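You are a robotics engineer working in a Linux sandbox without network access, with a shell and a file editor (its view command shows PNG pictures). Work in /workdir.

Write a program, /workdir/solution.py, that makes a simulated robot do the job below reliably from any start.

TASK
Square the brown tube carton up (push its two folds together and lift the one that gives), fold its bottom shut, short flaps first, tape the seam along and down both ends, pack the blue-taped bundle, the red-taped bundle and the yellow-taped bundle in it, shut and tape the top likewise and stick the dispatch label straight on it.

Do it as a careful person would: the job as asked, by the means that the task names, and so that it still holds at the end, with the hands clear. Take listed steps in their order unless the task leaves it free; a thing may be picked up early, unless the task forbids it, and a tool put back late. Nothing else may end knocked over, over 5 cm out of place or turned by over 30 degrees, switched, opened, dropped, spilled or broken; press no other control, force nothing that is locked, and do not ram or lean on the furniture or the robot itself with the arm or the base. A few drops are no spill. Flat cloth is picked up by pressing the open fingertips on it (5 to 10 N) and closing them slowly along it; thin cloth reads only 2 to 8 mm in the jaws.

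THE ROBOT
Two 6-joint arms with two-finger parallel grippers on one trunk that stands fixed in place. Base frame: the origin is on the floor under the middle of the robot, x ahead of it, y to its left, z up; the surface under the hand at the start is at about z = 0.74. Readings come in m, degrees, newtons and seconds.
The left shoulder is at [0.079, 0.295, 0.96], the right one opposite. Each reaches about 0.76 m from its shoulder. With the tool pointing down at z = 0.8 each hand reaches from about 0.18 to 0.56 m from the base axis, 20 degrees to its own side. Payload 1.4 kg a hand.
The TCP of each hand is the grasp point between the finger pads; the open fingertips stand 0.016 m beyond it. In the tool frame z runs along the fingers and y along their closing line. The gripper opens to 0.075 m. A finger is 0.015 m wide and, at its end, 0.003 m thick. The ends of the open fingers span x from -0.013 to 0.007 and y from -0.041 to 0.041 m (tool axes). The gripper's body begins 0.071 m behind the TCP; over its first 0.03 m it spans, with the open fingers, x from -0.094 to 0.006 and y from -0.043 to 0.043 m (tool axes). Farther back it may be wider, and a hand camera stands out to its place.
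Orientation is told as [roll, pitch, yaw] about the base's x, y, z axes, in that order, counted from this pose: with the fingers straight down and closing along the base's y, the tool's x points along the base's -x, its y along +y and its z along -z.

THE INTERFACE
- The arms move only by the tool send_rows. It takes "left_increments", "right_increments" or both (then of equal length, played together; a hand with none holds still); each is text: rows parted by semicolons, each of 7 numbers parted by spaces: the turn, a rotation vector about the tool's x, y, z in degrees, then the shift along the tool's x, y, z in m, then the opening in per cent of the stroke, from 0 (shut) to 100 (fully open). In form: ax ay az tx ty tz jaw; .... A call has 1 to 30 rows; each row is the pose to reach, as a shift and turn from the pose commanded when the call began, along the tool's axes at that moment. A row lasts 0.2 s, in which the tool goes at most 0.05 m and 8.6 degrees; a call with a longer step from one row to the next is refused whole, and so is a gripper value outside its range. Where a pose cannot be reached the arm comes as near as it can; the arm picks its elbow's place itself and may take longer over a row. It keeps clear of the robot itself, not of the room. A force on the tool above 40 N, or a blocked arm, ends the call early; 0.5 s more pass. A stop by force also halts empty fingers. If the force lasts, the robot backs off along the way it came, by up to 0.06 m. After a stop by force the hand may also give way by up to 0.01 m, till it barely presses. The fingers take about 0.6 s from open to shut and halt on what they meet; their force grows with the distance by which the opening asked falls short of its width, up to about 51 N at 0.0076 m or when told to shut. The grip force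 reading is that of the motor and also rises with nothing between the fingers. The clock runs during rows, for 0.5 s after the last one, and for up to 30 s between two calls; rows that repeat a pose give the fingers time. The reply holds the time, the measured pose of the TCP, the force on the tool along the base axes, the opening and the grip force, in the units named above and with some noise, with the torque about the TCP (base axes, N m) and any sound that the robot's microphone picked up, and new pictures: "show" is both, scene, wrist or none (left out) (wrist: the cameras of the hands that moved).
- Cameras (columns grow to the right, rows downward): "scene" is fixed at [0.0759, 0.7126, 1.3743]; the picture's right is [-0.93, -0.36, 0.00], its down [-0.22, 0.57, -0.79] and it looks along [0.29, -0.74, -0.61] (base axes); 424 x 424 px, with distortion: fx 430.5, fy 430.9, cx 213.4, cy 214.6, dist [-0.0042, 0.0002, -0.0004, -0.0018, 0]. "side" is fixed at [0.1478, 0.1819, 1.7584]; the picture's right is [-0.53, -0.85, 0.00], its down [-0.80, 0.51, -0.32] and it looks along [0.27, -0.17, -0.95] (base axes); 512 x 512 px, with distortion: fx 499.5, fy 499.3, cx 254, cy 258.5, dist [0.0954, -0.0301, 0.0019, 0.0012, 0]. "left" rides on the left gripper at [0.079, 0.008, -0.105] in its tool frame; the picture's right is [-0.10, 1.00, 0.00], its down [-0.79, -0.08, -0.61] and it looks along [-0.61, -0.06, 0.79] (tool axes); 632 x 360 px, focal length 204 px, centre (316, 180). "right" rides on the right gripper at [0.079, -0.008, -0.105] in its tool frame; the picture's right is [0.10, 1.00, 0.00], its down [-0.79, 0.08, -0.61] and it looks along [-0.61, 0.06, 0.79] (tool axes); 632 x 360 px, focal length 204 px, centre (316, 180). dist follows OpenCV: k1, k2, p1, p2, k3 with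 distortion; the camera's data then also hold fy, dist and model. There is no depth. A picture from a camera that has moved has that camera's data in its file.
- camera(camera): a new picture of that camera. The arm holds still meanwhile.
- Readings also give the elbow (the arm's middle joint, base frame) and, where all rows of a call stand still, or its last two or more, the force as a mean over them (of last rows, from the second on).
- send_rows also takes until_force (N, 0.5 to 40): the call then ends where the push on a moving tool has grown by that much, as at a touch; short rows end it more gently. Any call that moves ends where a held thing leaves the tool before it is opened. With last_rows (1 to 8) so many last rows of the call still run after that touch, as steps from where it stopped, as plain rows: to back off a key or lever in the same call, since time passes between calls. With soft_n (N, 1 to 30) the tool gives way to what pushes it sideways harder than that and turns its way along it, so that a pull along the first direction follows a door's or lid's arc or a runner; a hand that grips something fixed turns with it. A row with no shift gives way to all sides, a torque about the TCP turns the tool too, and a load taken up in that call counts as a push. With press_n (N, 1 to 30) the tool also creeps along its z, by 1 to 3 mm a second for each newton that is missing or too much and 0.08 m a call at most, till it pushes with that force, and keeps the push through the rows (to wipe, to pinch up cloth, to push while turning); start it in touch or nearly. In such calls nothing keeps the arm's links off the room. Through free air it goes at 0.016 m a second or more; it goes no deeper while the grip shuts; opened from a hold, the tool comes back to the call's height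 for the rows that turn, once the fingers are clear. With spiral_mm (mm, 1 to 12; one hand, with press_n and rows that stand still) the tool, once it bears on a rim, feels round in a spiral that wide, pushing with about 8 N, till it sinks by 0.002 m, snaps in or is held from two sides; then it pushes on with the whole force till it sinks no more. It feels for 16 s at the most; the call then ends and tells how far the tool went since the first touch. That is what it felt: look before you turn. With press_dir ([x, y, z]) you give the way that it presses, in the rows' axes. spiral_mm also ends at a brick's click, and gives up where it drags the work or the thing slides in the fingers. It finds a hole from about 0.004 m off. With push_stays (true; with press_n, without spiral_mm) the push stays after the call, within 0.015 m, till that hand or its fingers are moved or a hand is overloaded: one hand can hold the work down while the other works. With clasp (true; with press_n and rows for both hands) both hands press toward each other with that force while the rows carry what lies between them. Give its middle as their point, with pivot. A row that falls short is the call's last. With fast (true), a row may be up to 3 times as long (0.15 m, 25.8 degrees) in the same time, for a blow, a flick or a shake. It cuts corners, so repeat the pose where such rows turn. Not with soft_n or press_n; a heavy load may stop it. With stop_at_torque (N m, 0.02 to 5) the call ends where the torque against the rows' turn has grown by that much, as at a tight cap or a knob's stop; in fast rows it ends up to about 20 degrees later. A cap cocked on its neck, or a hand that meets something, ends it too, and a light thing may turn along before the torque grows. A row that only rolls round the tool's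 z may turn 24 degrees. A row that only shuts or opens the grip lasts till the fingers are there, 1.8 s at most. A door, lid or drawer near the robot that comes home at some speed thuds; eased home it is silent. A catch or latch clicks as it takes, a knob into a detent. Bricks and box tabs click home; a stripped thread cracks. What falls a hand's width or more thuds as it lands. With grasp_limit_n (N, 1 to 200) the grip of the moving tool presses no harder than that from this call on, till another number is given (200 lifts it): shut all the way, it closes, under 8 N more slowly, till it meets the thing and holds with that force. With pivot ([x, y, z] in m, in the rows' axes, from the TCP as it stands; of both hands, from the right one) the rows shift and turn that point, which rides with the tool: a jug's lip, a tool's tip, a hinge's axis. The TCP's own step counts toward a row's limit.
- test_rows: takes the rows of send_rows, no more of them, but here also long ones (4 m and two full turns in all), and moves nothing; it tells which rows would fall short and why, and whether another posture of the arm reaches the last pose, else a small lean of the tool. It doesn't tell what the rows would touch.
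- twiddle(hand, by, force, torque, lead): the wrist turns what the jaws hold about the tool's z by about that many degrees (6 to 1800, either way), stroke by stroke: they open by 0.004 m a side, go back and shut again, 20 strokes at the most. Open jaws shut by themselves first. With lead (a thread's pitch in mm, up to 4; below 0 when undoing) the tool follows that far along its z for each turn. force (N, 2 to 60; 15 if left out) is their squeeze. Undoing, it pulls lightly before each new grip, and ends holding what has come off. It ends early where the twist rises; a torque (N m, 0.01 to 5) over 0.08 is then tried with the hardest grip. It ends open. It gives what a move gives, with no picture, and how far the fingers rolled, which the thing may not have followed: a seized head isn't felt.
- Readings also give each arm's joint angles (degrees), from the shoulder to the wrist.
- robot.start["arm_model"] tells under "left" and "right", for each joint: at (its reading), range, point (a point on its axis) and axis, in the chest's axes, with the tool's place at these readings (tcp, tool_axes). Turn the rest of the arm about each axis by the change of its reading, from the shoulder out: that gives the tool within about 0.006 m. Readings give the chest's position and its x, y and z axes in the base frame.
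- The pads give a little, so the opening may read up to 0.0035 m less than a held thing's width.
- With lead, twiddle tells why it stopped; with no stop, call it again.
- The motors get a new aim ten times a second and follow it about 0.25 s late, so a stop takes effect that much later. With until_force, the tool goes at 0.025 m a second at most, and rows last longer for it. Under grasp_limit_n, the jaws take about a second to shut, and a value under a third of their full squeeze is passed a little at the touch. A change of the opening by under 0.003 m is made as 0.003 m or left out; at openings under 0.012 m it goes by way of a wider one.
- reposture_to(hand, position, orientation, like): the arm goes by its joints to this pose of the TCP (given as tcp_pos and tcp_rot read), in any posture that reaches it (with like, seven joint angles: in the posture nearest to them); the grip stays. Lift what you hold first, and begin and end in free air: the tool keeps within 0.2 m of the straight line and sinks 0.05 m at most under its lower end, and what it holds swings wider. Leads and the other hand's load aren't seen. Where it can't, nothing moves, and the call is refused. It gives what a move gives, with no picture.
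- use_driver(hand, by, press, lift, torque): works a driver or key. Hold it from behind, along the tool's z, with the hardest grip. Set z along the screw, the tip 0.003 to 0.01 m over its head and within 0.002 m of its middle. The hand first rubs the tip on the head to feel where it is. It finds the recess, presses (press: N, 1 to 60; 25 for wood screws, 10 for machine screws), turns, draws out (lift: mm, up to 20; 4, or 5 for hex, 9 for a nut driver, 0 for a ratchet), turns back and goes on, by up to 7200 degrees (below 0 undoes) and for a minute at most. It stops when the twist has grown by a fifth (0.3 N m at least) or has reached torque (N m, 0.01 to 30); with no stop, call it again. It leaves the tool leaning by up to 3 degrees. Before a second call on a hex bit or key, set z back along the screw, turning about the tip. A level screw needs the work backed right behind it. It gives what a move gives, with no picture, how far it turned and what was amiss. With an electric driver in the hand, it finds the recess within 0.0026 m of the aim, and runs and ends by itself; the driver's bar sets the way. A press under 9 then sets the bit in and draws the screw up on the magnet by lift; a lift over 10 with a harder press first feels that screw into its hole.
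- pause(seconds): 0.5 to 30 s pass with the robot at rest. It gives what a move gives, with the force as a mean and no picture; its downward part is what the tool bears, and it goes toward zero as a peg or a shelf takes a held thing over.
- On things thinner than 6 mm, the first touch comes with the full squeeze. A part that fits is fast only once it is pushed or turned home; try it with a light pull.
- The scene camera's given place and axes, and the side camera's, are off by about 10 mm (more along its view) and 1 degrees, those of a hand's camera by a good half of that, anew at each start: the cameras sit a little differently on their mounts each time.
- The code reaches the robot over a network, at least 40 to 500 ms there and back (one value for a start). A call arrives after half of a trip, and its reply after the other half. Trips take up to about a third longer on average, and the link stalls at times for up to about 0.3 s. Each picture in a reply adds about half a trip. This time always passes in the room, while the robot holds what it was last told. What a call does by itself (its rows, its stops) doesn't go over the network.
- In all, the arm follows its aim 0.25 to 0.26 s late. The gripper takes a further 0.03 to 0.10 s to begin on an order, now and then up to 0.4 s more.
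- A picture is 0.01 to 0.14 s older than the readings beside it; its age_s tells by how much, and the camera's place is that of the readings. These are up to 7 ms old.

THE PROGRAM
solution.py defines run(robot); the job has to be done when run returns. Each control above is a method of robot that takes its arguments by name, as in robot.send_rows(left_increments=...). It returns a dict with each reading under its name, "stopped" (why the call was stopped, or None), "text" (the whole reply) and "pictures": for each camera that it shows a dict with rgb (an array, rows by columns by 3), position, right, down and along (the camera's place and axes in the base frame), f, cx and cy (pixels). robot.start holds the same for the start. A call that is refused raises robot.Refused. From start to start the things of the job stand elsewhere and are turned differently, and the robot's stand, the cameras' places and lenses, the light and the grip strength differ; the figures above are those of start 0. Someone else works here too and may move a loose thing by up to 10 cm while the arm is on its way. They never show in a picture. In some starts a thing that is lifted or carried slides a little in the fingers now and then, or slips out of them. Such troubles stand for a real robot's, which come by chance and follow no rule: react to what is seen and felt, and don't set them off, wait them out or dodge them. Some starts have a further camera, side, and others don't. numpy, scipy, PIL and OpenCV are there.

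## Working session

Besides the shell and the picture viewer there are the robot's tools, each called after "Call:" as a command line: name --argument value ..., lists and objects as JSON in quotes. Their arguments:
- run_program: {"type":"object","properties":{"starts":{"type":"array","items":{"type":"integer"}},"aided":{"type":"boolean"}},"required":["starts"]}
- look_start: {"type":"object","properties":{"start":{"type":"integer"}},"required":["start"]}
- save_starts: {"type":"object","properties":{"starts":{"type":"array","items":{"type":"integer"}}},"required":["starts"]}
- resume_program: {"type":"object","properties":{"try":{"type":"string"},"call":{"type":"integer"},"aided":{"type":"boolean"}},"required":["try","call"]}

Start 0 reads:
time_s: 0.0
left_tcp_pos: [0.3289, 0.2145, 0.9545]
left_tcp_rot: [0.7, 1.2, 0.0]
left_force: [-0.2, 0.2, 0.1]
left_moment: [0.0, -0.01, -0.03]
left_width: 0.0751
left_grasp_force: 0.0
left_joint angles: [15.4, 12.9, 0.0, 96.3, 72.2, 90.3, 15.4]
left_elbow: [0.1361, 0.2791, 1.2171]
right_tcp_pos: [0.322, -0.0849, 0.9545]
right_tcp_rot: [0.1, 0.1, 0.3]
right_force: [-0.2, 1.1, 0.6]
right_moment: [0.04, -0.01, 0.04]
right_width: 0.0751
right_grasp_force: 0.0
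right_joint angles: [35.1, 22.8, 0.0, 82.9, 74.4, 89.9, 34.8]
right_elbow: [0.1599, -0.23, 1.2031]
chest position: [-0.0, 0.0002, 0.96]
chest axes: [[1.0, -0.0004, 0.0], [0.0004, 1.0, 0.0], [0.0, 0.0, 1.0]]
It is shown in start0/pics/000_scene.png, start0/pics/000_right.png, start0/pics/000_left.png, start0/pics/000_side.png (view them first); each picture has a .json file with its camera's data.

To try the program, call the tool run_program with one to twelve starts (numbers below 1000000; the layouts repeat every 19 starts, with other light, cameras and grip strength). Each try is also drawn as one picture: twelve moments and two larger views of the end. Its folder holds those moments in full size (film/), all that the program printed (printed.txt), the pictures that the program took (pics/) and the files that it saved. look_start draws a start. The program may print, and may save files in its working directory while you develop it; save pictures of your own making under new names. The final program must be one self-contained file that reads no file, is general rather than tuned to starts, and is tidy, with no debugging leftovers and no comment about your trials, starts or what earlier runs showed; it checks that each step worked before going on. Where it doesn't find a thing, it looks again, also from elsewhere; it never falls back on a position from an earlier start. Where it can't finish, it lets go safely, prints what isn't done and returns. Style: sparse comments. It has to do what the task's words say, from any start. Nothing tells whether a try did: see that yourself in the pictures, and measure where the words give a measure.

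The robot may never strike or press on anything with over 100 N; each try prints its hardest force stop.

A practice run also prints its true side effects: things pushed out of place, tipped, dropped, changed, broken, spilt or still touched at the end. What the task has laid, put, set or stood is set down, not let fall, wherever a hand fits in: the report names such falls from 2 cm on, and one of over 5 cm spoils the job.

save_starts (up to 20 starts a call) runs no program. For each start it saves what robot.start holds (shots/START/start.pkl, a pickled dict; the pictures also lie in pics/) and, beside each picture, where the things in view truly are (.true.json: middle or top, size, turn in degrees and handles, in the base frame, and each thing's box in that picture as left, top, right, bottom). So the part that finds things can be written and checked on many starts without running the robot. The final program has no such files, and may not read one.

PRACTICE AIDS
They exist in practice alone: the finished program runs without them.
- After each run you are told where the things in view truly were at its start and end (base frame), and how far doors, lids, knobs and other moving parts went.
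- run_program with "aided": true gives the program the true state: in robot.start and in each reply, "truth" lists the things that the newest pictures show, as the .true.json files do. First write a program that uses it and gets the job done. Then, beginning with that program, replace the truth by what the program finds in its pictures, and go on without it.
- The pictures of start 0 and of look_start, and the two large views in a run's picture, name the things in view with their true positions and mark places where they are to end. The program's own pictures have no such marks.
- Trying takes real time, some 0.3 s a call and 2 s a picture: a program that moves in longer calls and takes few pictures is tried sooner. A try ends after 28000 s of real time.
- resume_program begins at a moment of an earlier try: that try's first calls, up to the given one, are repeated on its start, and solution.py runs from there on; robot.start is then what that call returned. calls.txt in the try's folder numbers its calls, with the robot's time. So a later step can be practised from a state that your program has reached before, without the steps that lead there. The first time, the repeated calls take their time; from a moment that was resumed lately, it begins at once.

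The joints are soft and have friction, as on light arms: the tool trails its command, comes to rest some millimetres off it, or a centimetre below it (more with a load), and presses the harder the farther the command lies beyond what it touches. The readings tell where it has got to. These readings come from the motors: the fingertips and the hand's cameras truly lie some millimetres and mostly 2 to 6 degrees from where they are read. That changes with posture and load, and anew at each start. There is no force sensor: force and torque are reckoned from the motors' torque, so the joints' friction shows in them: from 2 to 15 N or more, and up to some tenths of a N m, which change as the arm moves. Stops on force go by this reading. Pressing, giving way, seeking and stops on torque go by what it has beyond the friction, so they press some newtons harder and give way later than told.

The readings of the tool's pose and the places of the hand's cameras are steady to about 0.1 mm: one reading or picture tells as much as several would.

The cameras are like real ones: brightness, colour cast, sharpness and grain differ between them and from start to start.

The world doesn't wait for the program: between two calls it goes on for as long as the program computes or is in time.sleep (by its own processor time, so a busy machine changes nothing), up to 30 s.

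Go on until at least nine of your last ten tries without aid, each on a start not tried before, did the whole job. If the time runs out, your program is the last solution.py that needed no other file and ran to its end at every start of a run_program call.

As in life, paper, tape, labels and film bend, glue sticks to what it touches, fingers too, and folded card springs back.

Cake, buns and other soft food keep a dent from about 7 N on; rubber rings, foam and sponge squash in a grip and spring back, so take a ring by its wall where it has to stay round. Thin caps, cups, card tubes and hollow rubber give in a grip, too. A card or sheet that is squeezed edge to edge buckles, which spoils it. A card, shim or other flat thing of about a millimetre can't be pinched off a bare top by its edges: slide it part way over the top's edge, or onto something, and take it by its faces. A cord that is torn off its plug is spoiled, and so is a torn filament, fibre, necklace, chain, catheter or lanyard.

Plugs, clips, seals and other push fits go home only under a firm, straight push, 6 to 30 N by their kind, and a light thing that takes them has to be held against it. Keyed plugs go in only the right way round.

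```bash
cd /workdir; ls -laR . | head -60; cat start0/pics/*.json; nproc; free -g; python3 -c "import cv2, scipy, numpy; print(cv2.__version__, scipy.__version__, numpy.__version__)"; pip list 2>/dev/null
```

```text
.:
total 16
drwxr-xr-x  4 agent agent 4096 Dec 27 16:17 .
drwxr-xr-x 22 root  root  4096 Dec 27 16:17 ..
drwxr-xr-x  2 agent agent 4096 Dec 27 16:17 pics
drwxr-xr-x  3 agent agent 4096 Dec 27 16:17 start0

./pics:
total 8
drwxr-xr-x 2 agent agent 4096 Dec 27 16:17 .
drwxr-xr-x 4 agent agent 4096 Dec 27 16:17 ..

./start0:
total 12
drwxr-xr-x 3 agent agent 4096 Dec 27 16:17 .
drwxr-xr-x 4 agent agent 4096 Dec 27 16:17 ..
drwxr-xr-x 2 agent agent 4096 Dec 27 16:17 pics

./start0/pics:
total 1448
drwxr-xr-x 2 agent agent   4096 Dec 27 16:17 .
drwxr-xr-x 3 agent agent   4096 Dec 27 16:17 ..
-rw-r--r-- 1 agent agent    198 Jan  1  1970 000_left.json
-rw-r--r-- 1 agent agent 355898 Jan  1  1970 000_left.png
-rw-r--r-- 1 agent agent    199 Jan  1  1970 000_right.json
-rw-r--r-- 1 agent agent 364521 Jan  1  1970 000_right.png
-rw-r--r-- 1 agent agent    277 Jan  1  1970 000_scene.json
-rw-r--r-- 1 agent agent 317129 Jan  1  1970 000_scene.png
-rw-r--r-- 1 agent agent    276 Jan  1  1970 000_side.json
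-rw-r--r-- 1 agent agent 417391 Jan  1  1970 000_side.png
{"position": [0.2515, 0.2207, 1.0616], "right": [0.0986, 0.9951, 0.0111], "down": [0.7996, -0.0858, 0.5944], "along": [0.5925, -0.0497, -0.8041], "f": 203.6, "cx": 316.0, "cy": 180.0, "age_s": 0.03}{"position": [0.2426, -0.0932, 1.0587], "right": [-0.1022, 0.9948, 0.0029], "down": [0.7876, 0.0791, 0.6111], "along": [0.6076, 0.0647, -0.7916], "f": 203.6, "cx": 316.0, "cy": 180.0, "age_s": 0.046}{"position": [0.0759, 0.7126, 1.3743], "right": [-0.9329, -0.3602, 0.0], "down": [-0.22, 0.5697, -0.7918], "along": [0.2852, -0.7387, -0.6107], "f": 430.5, "cx": 213.4, "cy": 214.6, "fy": 430.9, "dist": [-0.0042, 0.0002, -0.0004, -0.0018, 0], "model": "radial", "age_s": 0.047}{"position": [0.1478, 0.1819, 1.7584], "right": [-0.5335, -0.8458, 0.0], "down": [-0.802, 0.5059, -0.3176], "along": [0.2686, -0.1694, -0.9482], "f": 499.5, "cx": 254.0, "cy": 258.5, "fy": 499.3, "dist": [0.0954, -0.0301, 0.0019, 0.0012, 0], "model": "radial", "age_s": 0.033}2
               total        used        free      shared  buff/cache   available
Mem:               3           0           3           0           0           3
Swap:              0           0           0
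4.12.0 1.16.1 2.3.5
```

View /workdir/start0/pics/000_scene.png

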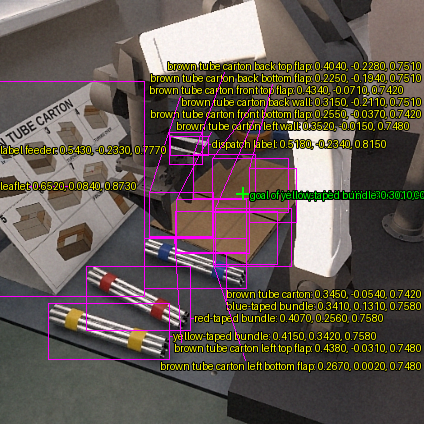

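View /workdir/start0/pics/000_side.png

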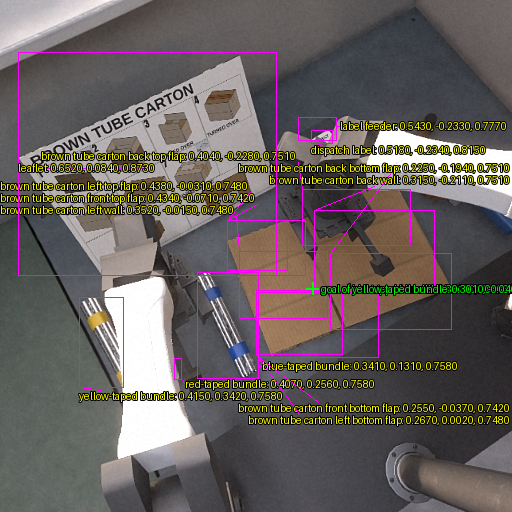

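View /workdir/start0/pics/000_left.png

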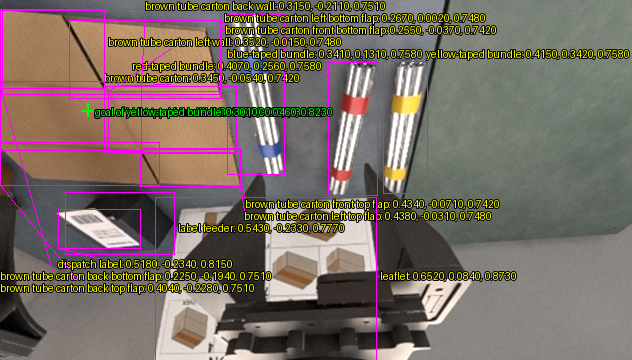

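View /workdir/start0/pics/000_right.png

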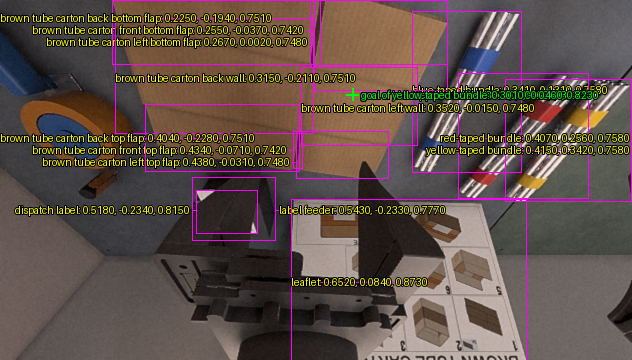

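Call:
save_starts --starts '[0,1,2,3,4,5,6,7,8,9,10,11,12,13,14,15,16,17,18]'

```text
shots/0: start.pkl, pics/000_scene.true.json, pics/000_right.true.json, pics/000_left.true.json, pics/000_side.true.json
shots/1: start.pkl, pics/000_scene.true.json, pics/000_right.true.json, pics/000_left.true.json, pics/000_side.true.json
shots/2: start.pkl, pics/000_scene.true.json, pics/000_right.true.json, pics/000_left.true.json, pics/000_side.true.json
shots/3: start.pkl, pics/000_scene.true.json, pics/000_right.true.json, pics/000_left.true.json, pics/000_side.true.json
shots/4: start.pkl, pics/000_scene.true.json, pics/000_right.true.json, pics/000_left.true.json, pics/000_side.true.json
shots/5: start.pkl, pics/000_scene.true.json, pics/000_right.true.json, pics/000_left.true.json, pics/000_side.true.json
shots/6: start.pkl, pics/000_scene.true.json, pics/000_right.true.json, pics/000_left.true.json, pics/000_side.true.json
shots/7: start.pkl, pics/000_scene.true.json, pics/000_right.true.json, pics/000_left.true.json, pics/000_side.true.json
shots/8: start.pkl, pics/000_scene.true.json, pics/000_right.true.json, pics/000_left.true.json, pics/000_side.true.json
shots/9: start.pkl, pics/000_scene.true.json, pics/000_right.true.json, pics/000_left.true.json, pics/000_side.true.json
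shots/10: start.pkl, pics/000_scene.true.json, pics/000_right.true.json, pics/000_left.true.json, pics/000_side.true.json
shots/11: start.pkl, pics/000_scene.true.json, pics/000_right.true.json, pics/000_left.true.json, pics/000_side.true.json
shots/12: start.pkl, pics/000_scene.true.json, pics/000_right.true.json, pics/000_left.true.json, pics/000_side.true.json
shots/13: start.pkl, pics/000_scene.true.json, pics/000_right.true.json, pics/000_left.true.json, pics/000_side.true.json
shots/14: start.pkl, pics/000_scene.true.json, pics/000_right.true.json, pics/000_left.true.json, pics/000_side.true.json
shots/15: start.pkl, pics/000_scene.true.json, pics/000_right.true.json, pics/000_left.true.json, pics/000_side.true.json
shots/16: start.pkl, pics/000_scene.true.json, pics/000_right.true.json, pics/000_left.true.json, pics/000_side.true.json
shots/17: start.pkl, pics/000_scene.true.json, pics/000_right.true.json, pics/000_left.true.json, pics/000_side.true.json
shots/18: start.pkl, pics/000_scene.true.json, pics/000_right.true.json, pics/000_left.true.json, pics/000_side.true.json
```

```bash
cd /workdir; ls shots/0 shots/0/pics; python3 -c "
import pickle,json
d=pickle.load(open('shots/0/start.pkl','rb'))
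for k,v in d.items():
    if k=='pictures':
        for c,p in v.items(): print(c,{a:(b if a!='rgb' else b.shape) for a,b in p.items()})
    else: print(k,':',v)
"; cat shots/0/pics/000_side.true.json; echo; cat shots/0/pics/000_right.true.json
```

```text
shots/0:
pics
start.pkl

shots/0/pics:
000_left.json
000_left.png
000_left.true.json
000_right.json
000_right.png
000_right.true.json
000_scene.json
000_scene.png
000_scene.true.json
000_side.json
000_side.png
000_side.true.json
stopped : None
text : time_s: 0.0
left_tcp_pos: [0.3289, 0.2145, 0.9545]
left_tcp_rot: [0.7, 1.2, 0.0]
left_force: [-0.2, 0.2, 0.1]
left_moment: [0.0, -0.01, -0.03]
left_width: 0.0751
left_grasp_force: 0.0
left_joint angles: [15.4, 12.9, 0.0, 96.3, 72.2, 90.3, 15.4]
left_elbow: [0.1361, 0.2791, 1.2171]
right_tcp_pos: [0.322, -0.0849, 0.9545]
right_tcp_rot: [0.1, 0.1, 0.3]
right_force: [-0.2, 1.1, 0.6]
right_moment: [0.04, -0.01, 0.04]
right_width: 0.0751
right_grasp_force: 0.0
right_joint angles: [35.1, 22.8, 0.0, 82.9, 74.4, 89.9, 34.8]
right_elbow: [0.1599, -0.23, 1.2031]
chest position: [-0.0, 0.0002, 0.96]
chest axes: [[1.0, -0.0004, 0.0], [0.0004, 1.0, 0.0], [0.0, 0.0, 1.0]]
time_s : 0.0
left_tcp_pos : [0.3289, 0.2145, 0.9545]
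left_tcp_rot : [0.7, 1.2, 0.0]
left_force : [-0.2, 0.2, 0.1]
left_moment : [0.0, -0.01, -0.03]
left_width : 0.0751
left_grasp_force : 0.0
left_joint angles : [15.4, 12.9, 0.0, 96.3, 72.2, 90.3, 15.4]
left_elbow : [0.1361, 0.2791, 1.2171]
right_tcp_pos : [0.322, -0.0849, 0.9545]
right_tcp_rot : [0.1, 0.1, 0.3]
right_force : [-0.2, 1.1, 0.6]
right_moment : [0.04, -0.01, 0.04]
right_width : 0.0751
right_grasp_force : 0.0
right_joint angles : [35.1, 22.8, 0.0, 82.9, 74.4, 89.9, 34.8]
right_elbow : [0.1599, -0.23, 1.2031]
chest position : [-0.0, 0.0002, 0.96]
chest axes : [[1.0, -0.0004, 0.0], [0.0004, 1.0, 0.0], [0.0, 0.0, 1.0]]
scene {'position': array([0.0759, 0.7126, 1.3743]), 'right': array([-0.9329, -0.3602,  0.    ]), 'down': array([-0.22  ,  0.5697, -0.7918]), 'along': array([ 0.2852, -0.7387, -0.6107]), 'f': 430.5, 'cx': 213.4, 'cy': 214.6, 'fy': 430.9, 'dist': array([-0.0042,  0.0002, -0.0004, -0.0018,  0.    ]), 'model': 'radial', 'age_s': 0.047, 'rgb': (424, 424, 3)}
right {'position': array([ 0.2426, -0.0932,  1.0587]), 'right': array([-0.1022,  0.9948,  0.0029]), 'down': array([0.7876, 0.0791, 0.6111]), 'along': array([ 0.6076,  0.0647, -0.7916]), 'f': 203.6, 'cx': 316.0, 'cy': 180.0, 'age_s': 0.046, 'rgb': (360, 632, 3)}
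left {'position': array([0.2515, 0.2207, 1.0616]), 'right': array([0.0986, 0.9951, 0.0111]), 'down': array([ 0.7996, -0.0858,  0.5944]), 'along': array([ 0.5925, -0.0497, -0.8041]), 'f': 203.6, 'cx': 316.0, 'cy': 180.0, 'age_s': 0.03, 'rgb': (360, 632, 3)}
side {'position': array([0.1478, 0.1819, 1.7584]), 'right': array([-0.5335, -0.8458,  0.    ]), 'down': array([-0.802 ,  0.5059, -0.3176]), 'along': array([ 0.2686, -0.1694, -0.9482]), 'f': 499.5, 'cx': 254.0, 'cy': 258.5, 'fy': 499.3, 'dist': array([ 0.0954, -0.0301,  0.0019,  0.0012,  0.    ]), 'model': 'radial', 'age_s': 0.033, 'rgb': (512, 512, 3)}
arm_model : {'left': {'at': [15.44, 12.87, 0.0, 96.28, 72.21, 90.31, 15.42], 'range': [[-148.0, 173.0], [-88.0, 118.0], [0.0, 0.0], [2.0, 175.0], [-88.0, 88.0], [2.0, 178.0], [-118.0, 118.0]], 'point': [[0.06, 0.3, -0.0409], [0.0793, 0.2947, 0.0], [0.0793, 0.2947, 0.0], [0.136, 0.279, 0.2574], [0.378, 0.2121, 0.2337], [0.4144, 0.2021, 0.1588], [0.3756, 0.213, 0.1244]], 'axis': [[0.0, 0.0, -1.0], [0.2663, 0.9639, 0.0], [0.0, 0.0, 0.0], [0.2663, 0.9639, 0.0], [0.2663, 0.9639, 0.0], [0.9636, -0.2662, -0.0237], [0.0214, -0.0116, 0.9997]], 'slides': [False, False, False, False, False, False, False], 'tcp': [0.3288, 0.2146, -0.0056], 'tool_axes': [[-0.9998, 0.0003, 0.0214], [0.0005, 0.9999, 0.0116], [-0.0214, 0.0116, -0.9997]]}, 'right': {'at': [35.06, 22.83, 0.0, 82.89, 74.36, 89.86, 34.76], 'range': [[-148.0, 173.0], [-88.0, 118.0], [0.0, 0.0], [2.0, 175.0], [-88.0, 88.0], [2.0, 178.0], [-118.0, 118.0]], 'point': [[0.06, -0.3, -0.0409], [0.0764, -0.2885, 0.0], [0.0764, -0.2885, 0.0], [0.1602, -0.2296, 0.2433], [0.3666, -0.0848, 0.2347], [0.3988, -0.0622, 0.1606], [0.3664, -0.0849, 0.1254]], 'axis': [[0.0, 0.0, 1.0], [-0.5744, 0.8185, 0.0], [0.0, 0.0, 0.0], [-0.5744, 0.8185,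 0.0], [-0.5744, 0.8185, 0.0], [-0.8185, -0.5744, 0.0015], [-0.0026, 0.0011, -1.0]], 'slides': [False, False, False, False, False, False, False], 'tcp': [0.3221, -0.0849, -0.0055], 'tool_axes': [[-1.0, -0.0053, 0.0026], [-0.0053, 1.0, 0.0012], [-0.0026, 0.0011, -1.0]]}}
{"time_s": 0.0, "things": [{"name": "brown tube carton", "centre": [0.345, -0.054, 0.742], "size": [0.24, 0.101, 0.004], "yaw": -101.0, "tilt": 0, "foot_top_z": [0.74, 0.743]}, {"name": "blue-taped bundle", "centre": [0.341, 0.131, 0.758], "size": [0.038, 0.22, 0.035], "yaw": -95.0, "tilt": 0, "foot_top_z": [0.74, 0.775], "box": [197, 272, 258, 378]}, {"name": "brown tube carton inside", "top": [0.301, -0.046, 0.823], "size": [0.228, 0.148], "yaw": -101.0}, {"name": "red-taped bundle", "centre": [0.407, 0.256, 0.758], "size": [0.038, 0.22, 0.035], "yaw": -101.0, "tilt": 0, "foot_top_z": [0.74, 0.775], "box": [174, 358, 181, 379]}, {"name": "yellow-taped bundle", "centre": [0.415, 0.342, 0.758], "size": [0.038, 0.22, 0.035], "yaw": 91.0, "tilt": 0, "foot_top_z": [0.74, 0.775], "box": [79, 297, 123, 387]}, {"name": "dispatch label", "centre": [0.518, -0.234, 0.815], "size": [0.076, 0.114, 0.0], "yaw": -88.0, "tilt": 0, "foot_top_z": [0.814, 0.816], "box": [311, 130, 332, 143]}, {"name": "brown tube carton left wall", "centre": [0.352, -0.015, 0.748], "moves": "turns", "axis": [-0.98, 0.19, 0.0], "pivot": [0.337, -0.093, 0.749], "now": 2.0, "shut_open": [90.0, 0.0], "box": [239, 251, 327, 318]}, {"name": "brown tube carton front bottom flap", "centre": [0.255, -0.037, 0.742], "handles": [[0.231, 0.007, 0.742]], "moves": "turns", "axis": [0.19, 0.98, 0.0], "pivot": [0.295, -0.045, 0.742], "now": 0.0, "shut_open": [90.0, 0.0], "box": [258, 292, 378, 357]}, {"name": "brown tube carton left bottom flap", "centre":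 [0.267, 0.002, 0.748], "handles": [[0.23, -0.017, 0.749]], "moves": "turns", "axis": [-0.19, -0.98, 0.03], "pivot": [0.306, -0.006, 0.748], "now": 0.0, "shut_open": [90.0, 0.0], "box": [256, 290, 342, 354]}, {"name": "brown tube carton back wall", "centre": [0.315, -0.211, 0.751], "moves": "turns", "axis": [-0.98, 0.19, 0.0], "pivot": [0.292, -0.329, 0.749], "now": 178.0, "shut_open": [90.0, 0.0], "box": [314, 210, 434, 292]}, {"name": "brown tube carton front top flap", "centre": [0.434, -0.071, 0.742], "handles": [[0.466, -0.078, 0.742]], "moves": "turns", "axis": [-0.19, -0.98, 0.0], "pivot": [0.395, -0.064, 0.742], "now": 0.0, "shut_open": [90.0, 0.0], "box": [227, 220, 287, 270]}, {"name": "brown tube carton left top flap", "centre": [0.438, -0.031, 0.748], "handles": [[0.47, -0.037, 0.748]], "moves": "turns", "axis": [0.19, 0.98, -0.03], "pivot": [0.398, -0.024, 0.748], "now": 0.0, "shut_open": [90.0, 0.0], "box": [227, 220, 305, 275]}, {"name": "brown tube carton back bottom flap", "centre": [0.225, -0.194, 0.751], "handles": [[0.186, -0.226, 0.751]], "moves": "turns", "axis": [-0.19, -0.98, 0.0], "pivot": [0.265, -0.202, 0.751], "now": 0.0, "shut_open": [90.0, 0.0], "box": [330, 253, 451, 329]}, {"name": "brown tube carton back top flap", "centre": [0.404, -0.228, 0.751], "handles": [[0.436, -0.235, 0.751]], "moves": "turns", "axis": [0.19, 0.98, 0.0], "pivot": [0.364, -0.221, 0.751], "now": 0.0, "shut_open": [90.0, 0.0], "box": [302, 189, 410, 245]}, {"name": "label feeder", "centre": [0.543, -0.233, 0.777], "size": [0.12, 0.118, 0.075], "yaw": -88.0, "tilt": 0, "foot_top_z": [0.74, 0.815], "box": [298, 117, 336, 140]}, {"name": "leaflet", "centre": [0.652, 0.084, 0.873], "size": [0.42, 0.193, 0.265], "yaw": -92.0, "tilt": 0, "foot_top_z": [0.74, 1.005], "box":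 [18, 52, 276, 275]}]}
{"time_s": 0.0, "things": [{"name": "brown tube carton", "centre": [0.345, -0.054, 0.742], "size": [0.24, 0.101, 0.004], "yaw": -101.0, "tilt": 0, "foot_top_z": [0.74, 0.743]}, {"name": "blue-taped bundle", "centre": [0.341, 0.131, 0.758], "size": [0.038, 0.22, 0.035], "yaw": -95.0, "tilt": 0, "foot_top_z": [0.74, 0.775], "box": [412, 11, 521, 172]}, {"name": "brown tube carton inside", "top": [0.301, -0.046, 0.823], "size": [0.228, 0.148], "yaw": -101.0}, {"name": "red-taped bundle", "centre": [0.407, 0.256, 0.758], "size": [0.038, 0.22, 0.035], "yaw": -101.0, "tilt": 0, "foot_top_z": [0.74, 0.775], "box": [458, 73, 588, 198]}, {"name": "yellow-taped bundle", "centre": [0.415, 0.342, 0.758], "size": [0.038, 0.22, 0.035], "yaw": 91.0, "tilt": 0, "foot_top_z": [0.74, 0.775], "box": [505, 79, 631, 201]}, {"name": "dispatch label", "centre": [0.518, -0.234, 0.815], "size": [0.076, 0.114, 0.0], "yaw": -88.0, "tilt": 0, "foot_top_z": [0.814, 0.816], "box": [196, 190, 257, 233]}, {"name": "brown tube carton left wall", "centre": [0.352, -0.015, 0.748], "moves": "turns", "axis": [-0.98, 0.19, 0.0], "pivot": [0.337, -0.093, 0.749], "now": 2.0, "shut_open": [90.0, 0.0], "box": [301, 67, 417, 145]}, {"name": "brown tube carton front bottom flap", "centre": [0.255, -0.037, 0.742], "handles": [[0.231, 0.007, 0.742]], "moves": "turns", "axis": [0.19, 0.98, 0.0], "pivot": [0.295, -0.045, 0.742], "now": 0.0, "shut_open": [90.0, 0.0], "box": [310, 0, 447, 64]}, {"name": "brown tube carton left bottom flap", "centre": [0.267, 0.002, 0.748], "handles": [[0.23, -0.017, 0.749]], "moves": "turns", "axis": [-0.19, -0.98, 0.03], "pivot": [0.306, -0.006, 0.748], "now": 0.0, "shut_open": [90.0, 0.0], "box": [314, 0, 447, 90]}, {"name": "brown tube carton back wall", "centre":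 [0.315, -0.211, 0.751], "moves": "turns", "axis": [-0.98, 0.19, 0.0], "pivot": [0.292, -0.329, 0.749], "now": 178.0, "shut_open": [90.0, 0.0], "box": [115, 18, 313, 133]}, {"name": "brown tube carton front top flap", "centre": [0.434, -0.071, 0.742], "handles": [[0.466, -0.078, 0.742]], "moves": "turns", "axis": [-0.19, -0.98, 0.0], "pivot": [0.395, -0.064, 0.742], "now": 0.0, "shut_open": [90.0, 0.0], "box": [293, 131, 302, 168]}, {"name": "brown tube carton left top flap", "centre": [0.438, -0.031, 0.748], "handles": [[0.47, -0.037, 0.748]], "moves": "turns", "axis": [0.19, 0.98, -0.03], "pivot": [0.398, -0.024, 0.748], "now": 0.0, "shut_open": [90.0, 0.0], "box": [296, 131, 388, 178]}, {"name": "brown tube carton back bottom flap", "centre": [0.225, -0.194, 0.751], "handles": [[0.186, -0.226, 0.751]], "moves": "turns", "axis": [-0.19, -0.98, 0.0], "pivot": [0.265, -0.202, 0.751], "now": 0.0, "shut_open": [90.0, 0.0], "box": [112, 0, 320, 64]}, {"name": "brown tube carton back top flap", "centre": [0.404, -0.228, 0.751], "handles": [[0.436, -0.235, 0.751]], "moves": "turns", "axis": [0.19, 0.98, 0.0], "pivot": [0.364, -0.221, 0.751], "now": 0.0, "shut_open": [90.0, 0.0], "box": [145, 104, 299, 171]}, {"name": "label feeder", "centre": [0.543, -0.233, 0.777], "size": [0.12, 0.118, 0.075], "yaw": -88.0, "tilt": 0, "foot_top_z": [0.74, 0.815], "box": [192, 177, 275, 240]}, {"name": "leaflet", "centre": [0.652, 0.084, 0.873], "size": [0.42, 0.193, 0.265], "yaw": -92.0, "tilt": 0, "foot_top_z": [0.74, 1.005], "box": [291, 199, 526, 360]}]}
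```

```bash
cd /workdir; mkdir -p v; cat > mont.py <<'E'
import sys, cv2, numpy as np
def mont(files, out, cols=3, scale=1.0, crop=None, label=True):
    ims=[]
    for f in files:
        im=cv2.imread(f) if isinstance(f,str) else f
        if crop: im=im[crop[1]:crop[3],crop[0]:crop[2]]
        im=cv2.resize(im,None,fx=scale,fy=scale,interpolation=cv2.INTER_CUBIC if scale>1 else cv2.INTER_AREA)
        if label and isinstance(f,str):
            t='/'.join(f.split('/')[-3:]).replace('pics/','').replace('.png','')
            cv2.putText(im,t,(3,14),0,0.45,(0,0,0),3);cv2.putText(im,t,(3,14),0,0.45,(0,255,255),1)
        ims.append(im)
    h=max(i.shape[0] for i in ims);w=max(i.shape[1] for i in ims)
    rows=(len(ims)+cols-1)//cols
    o=np.zeros((rows*h,cols*w,3),np.uint8)
    for k,i in enumerate(ims): o[k//cols*h:k//cols*h+i.shape[0],k%cols*w:k%cols*w+i.shape[1]]=i
    cv2.imwrite(out,o)
if __name__=='__main__':
    mont(sys.argv[4:],sys.argv[1],int(sys.argv[2]),float(sys.argv[3]))
E
python3 mont.py v/a.png 2 1.6 shots/0/pics/000_scene.png shots/0/pics/000_side.png shots/0/pics/000_left.png shots/0/pics/000_right.png
python3 mont.py v/b.png 5 0.75 $(for i in $(seq 0 18); do echo shots/$i/pics/000_side.png; done)
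python3 mont.py v/c.png 5 0.9 $(for i in $(seq 0 18); do echo shots/$i/pics/000_scene.png; done)

```

```text
(no output)
```

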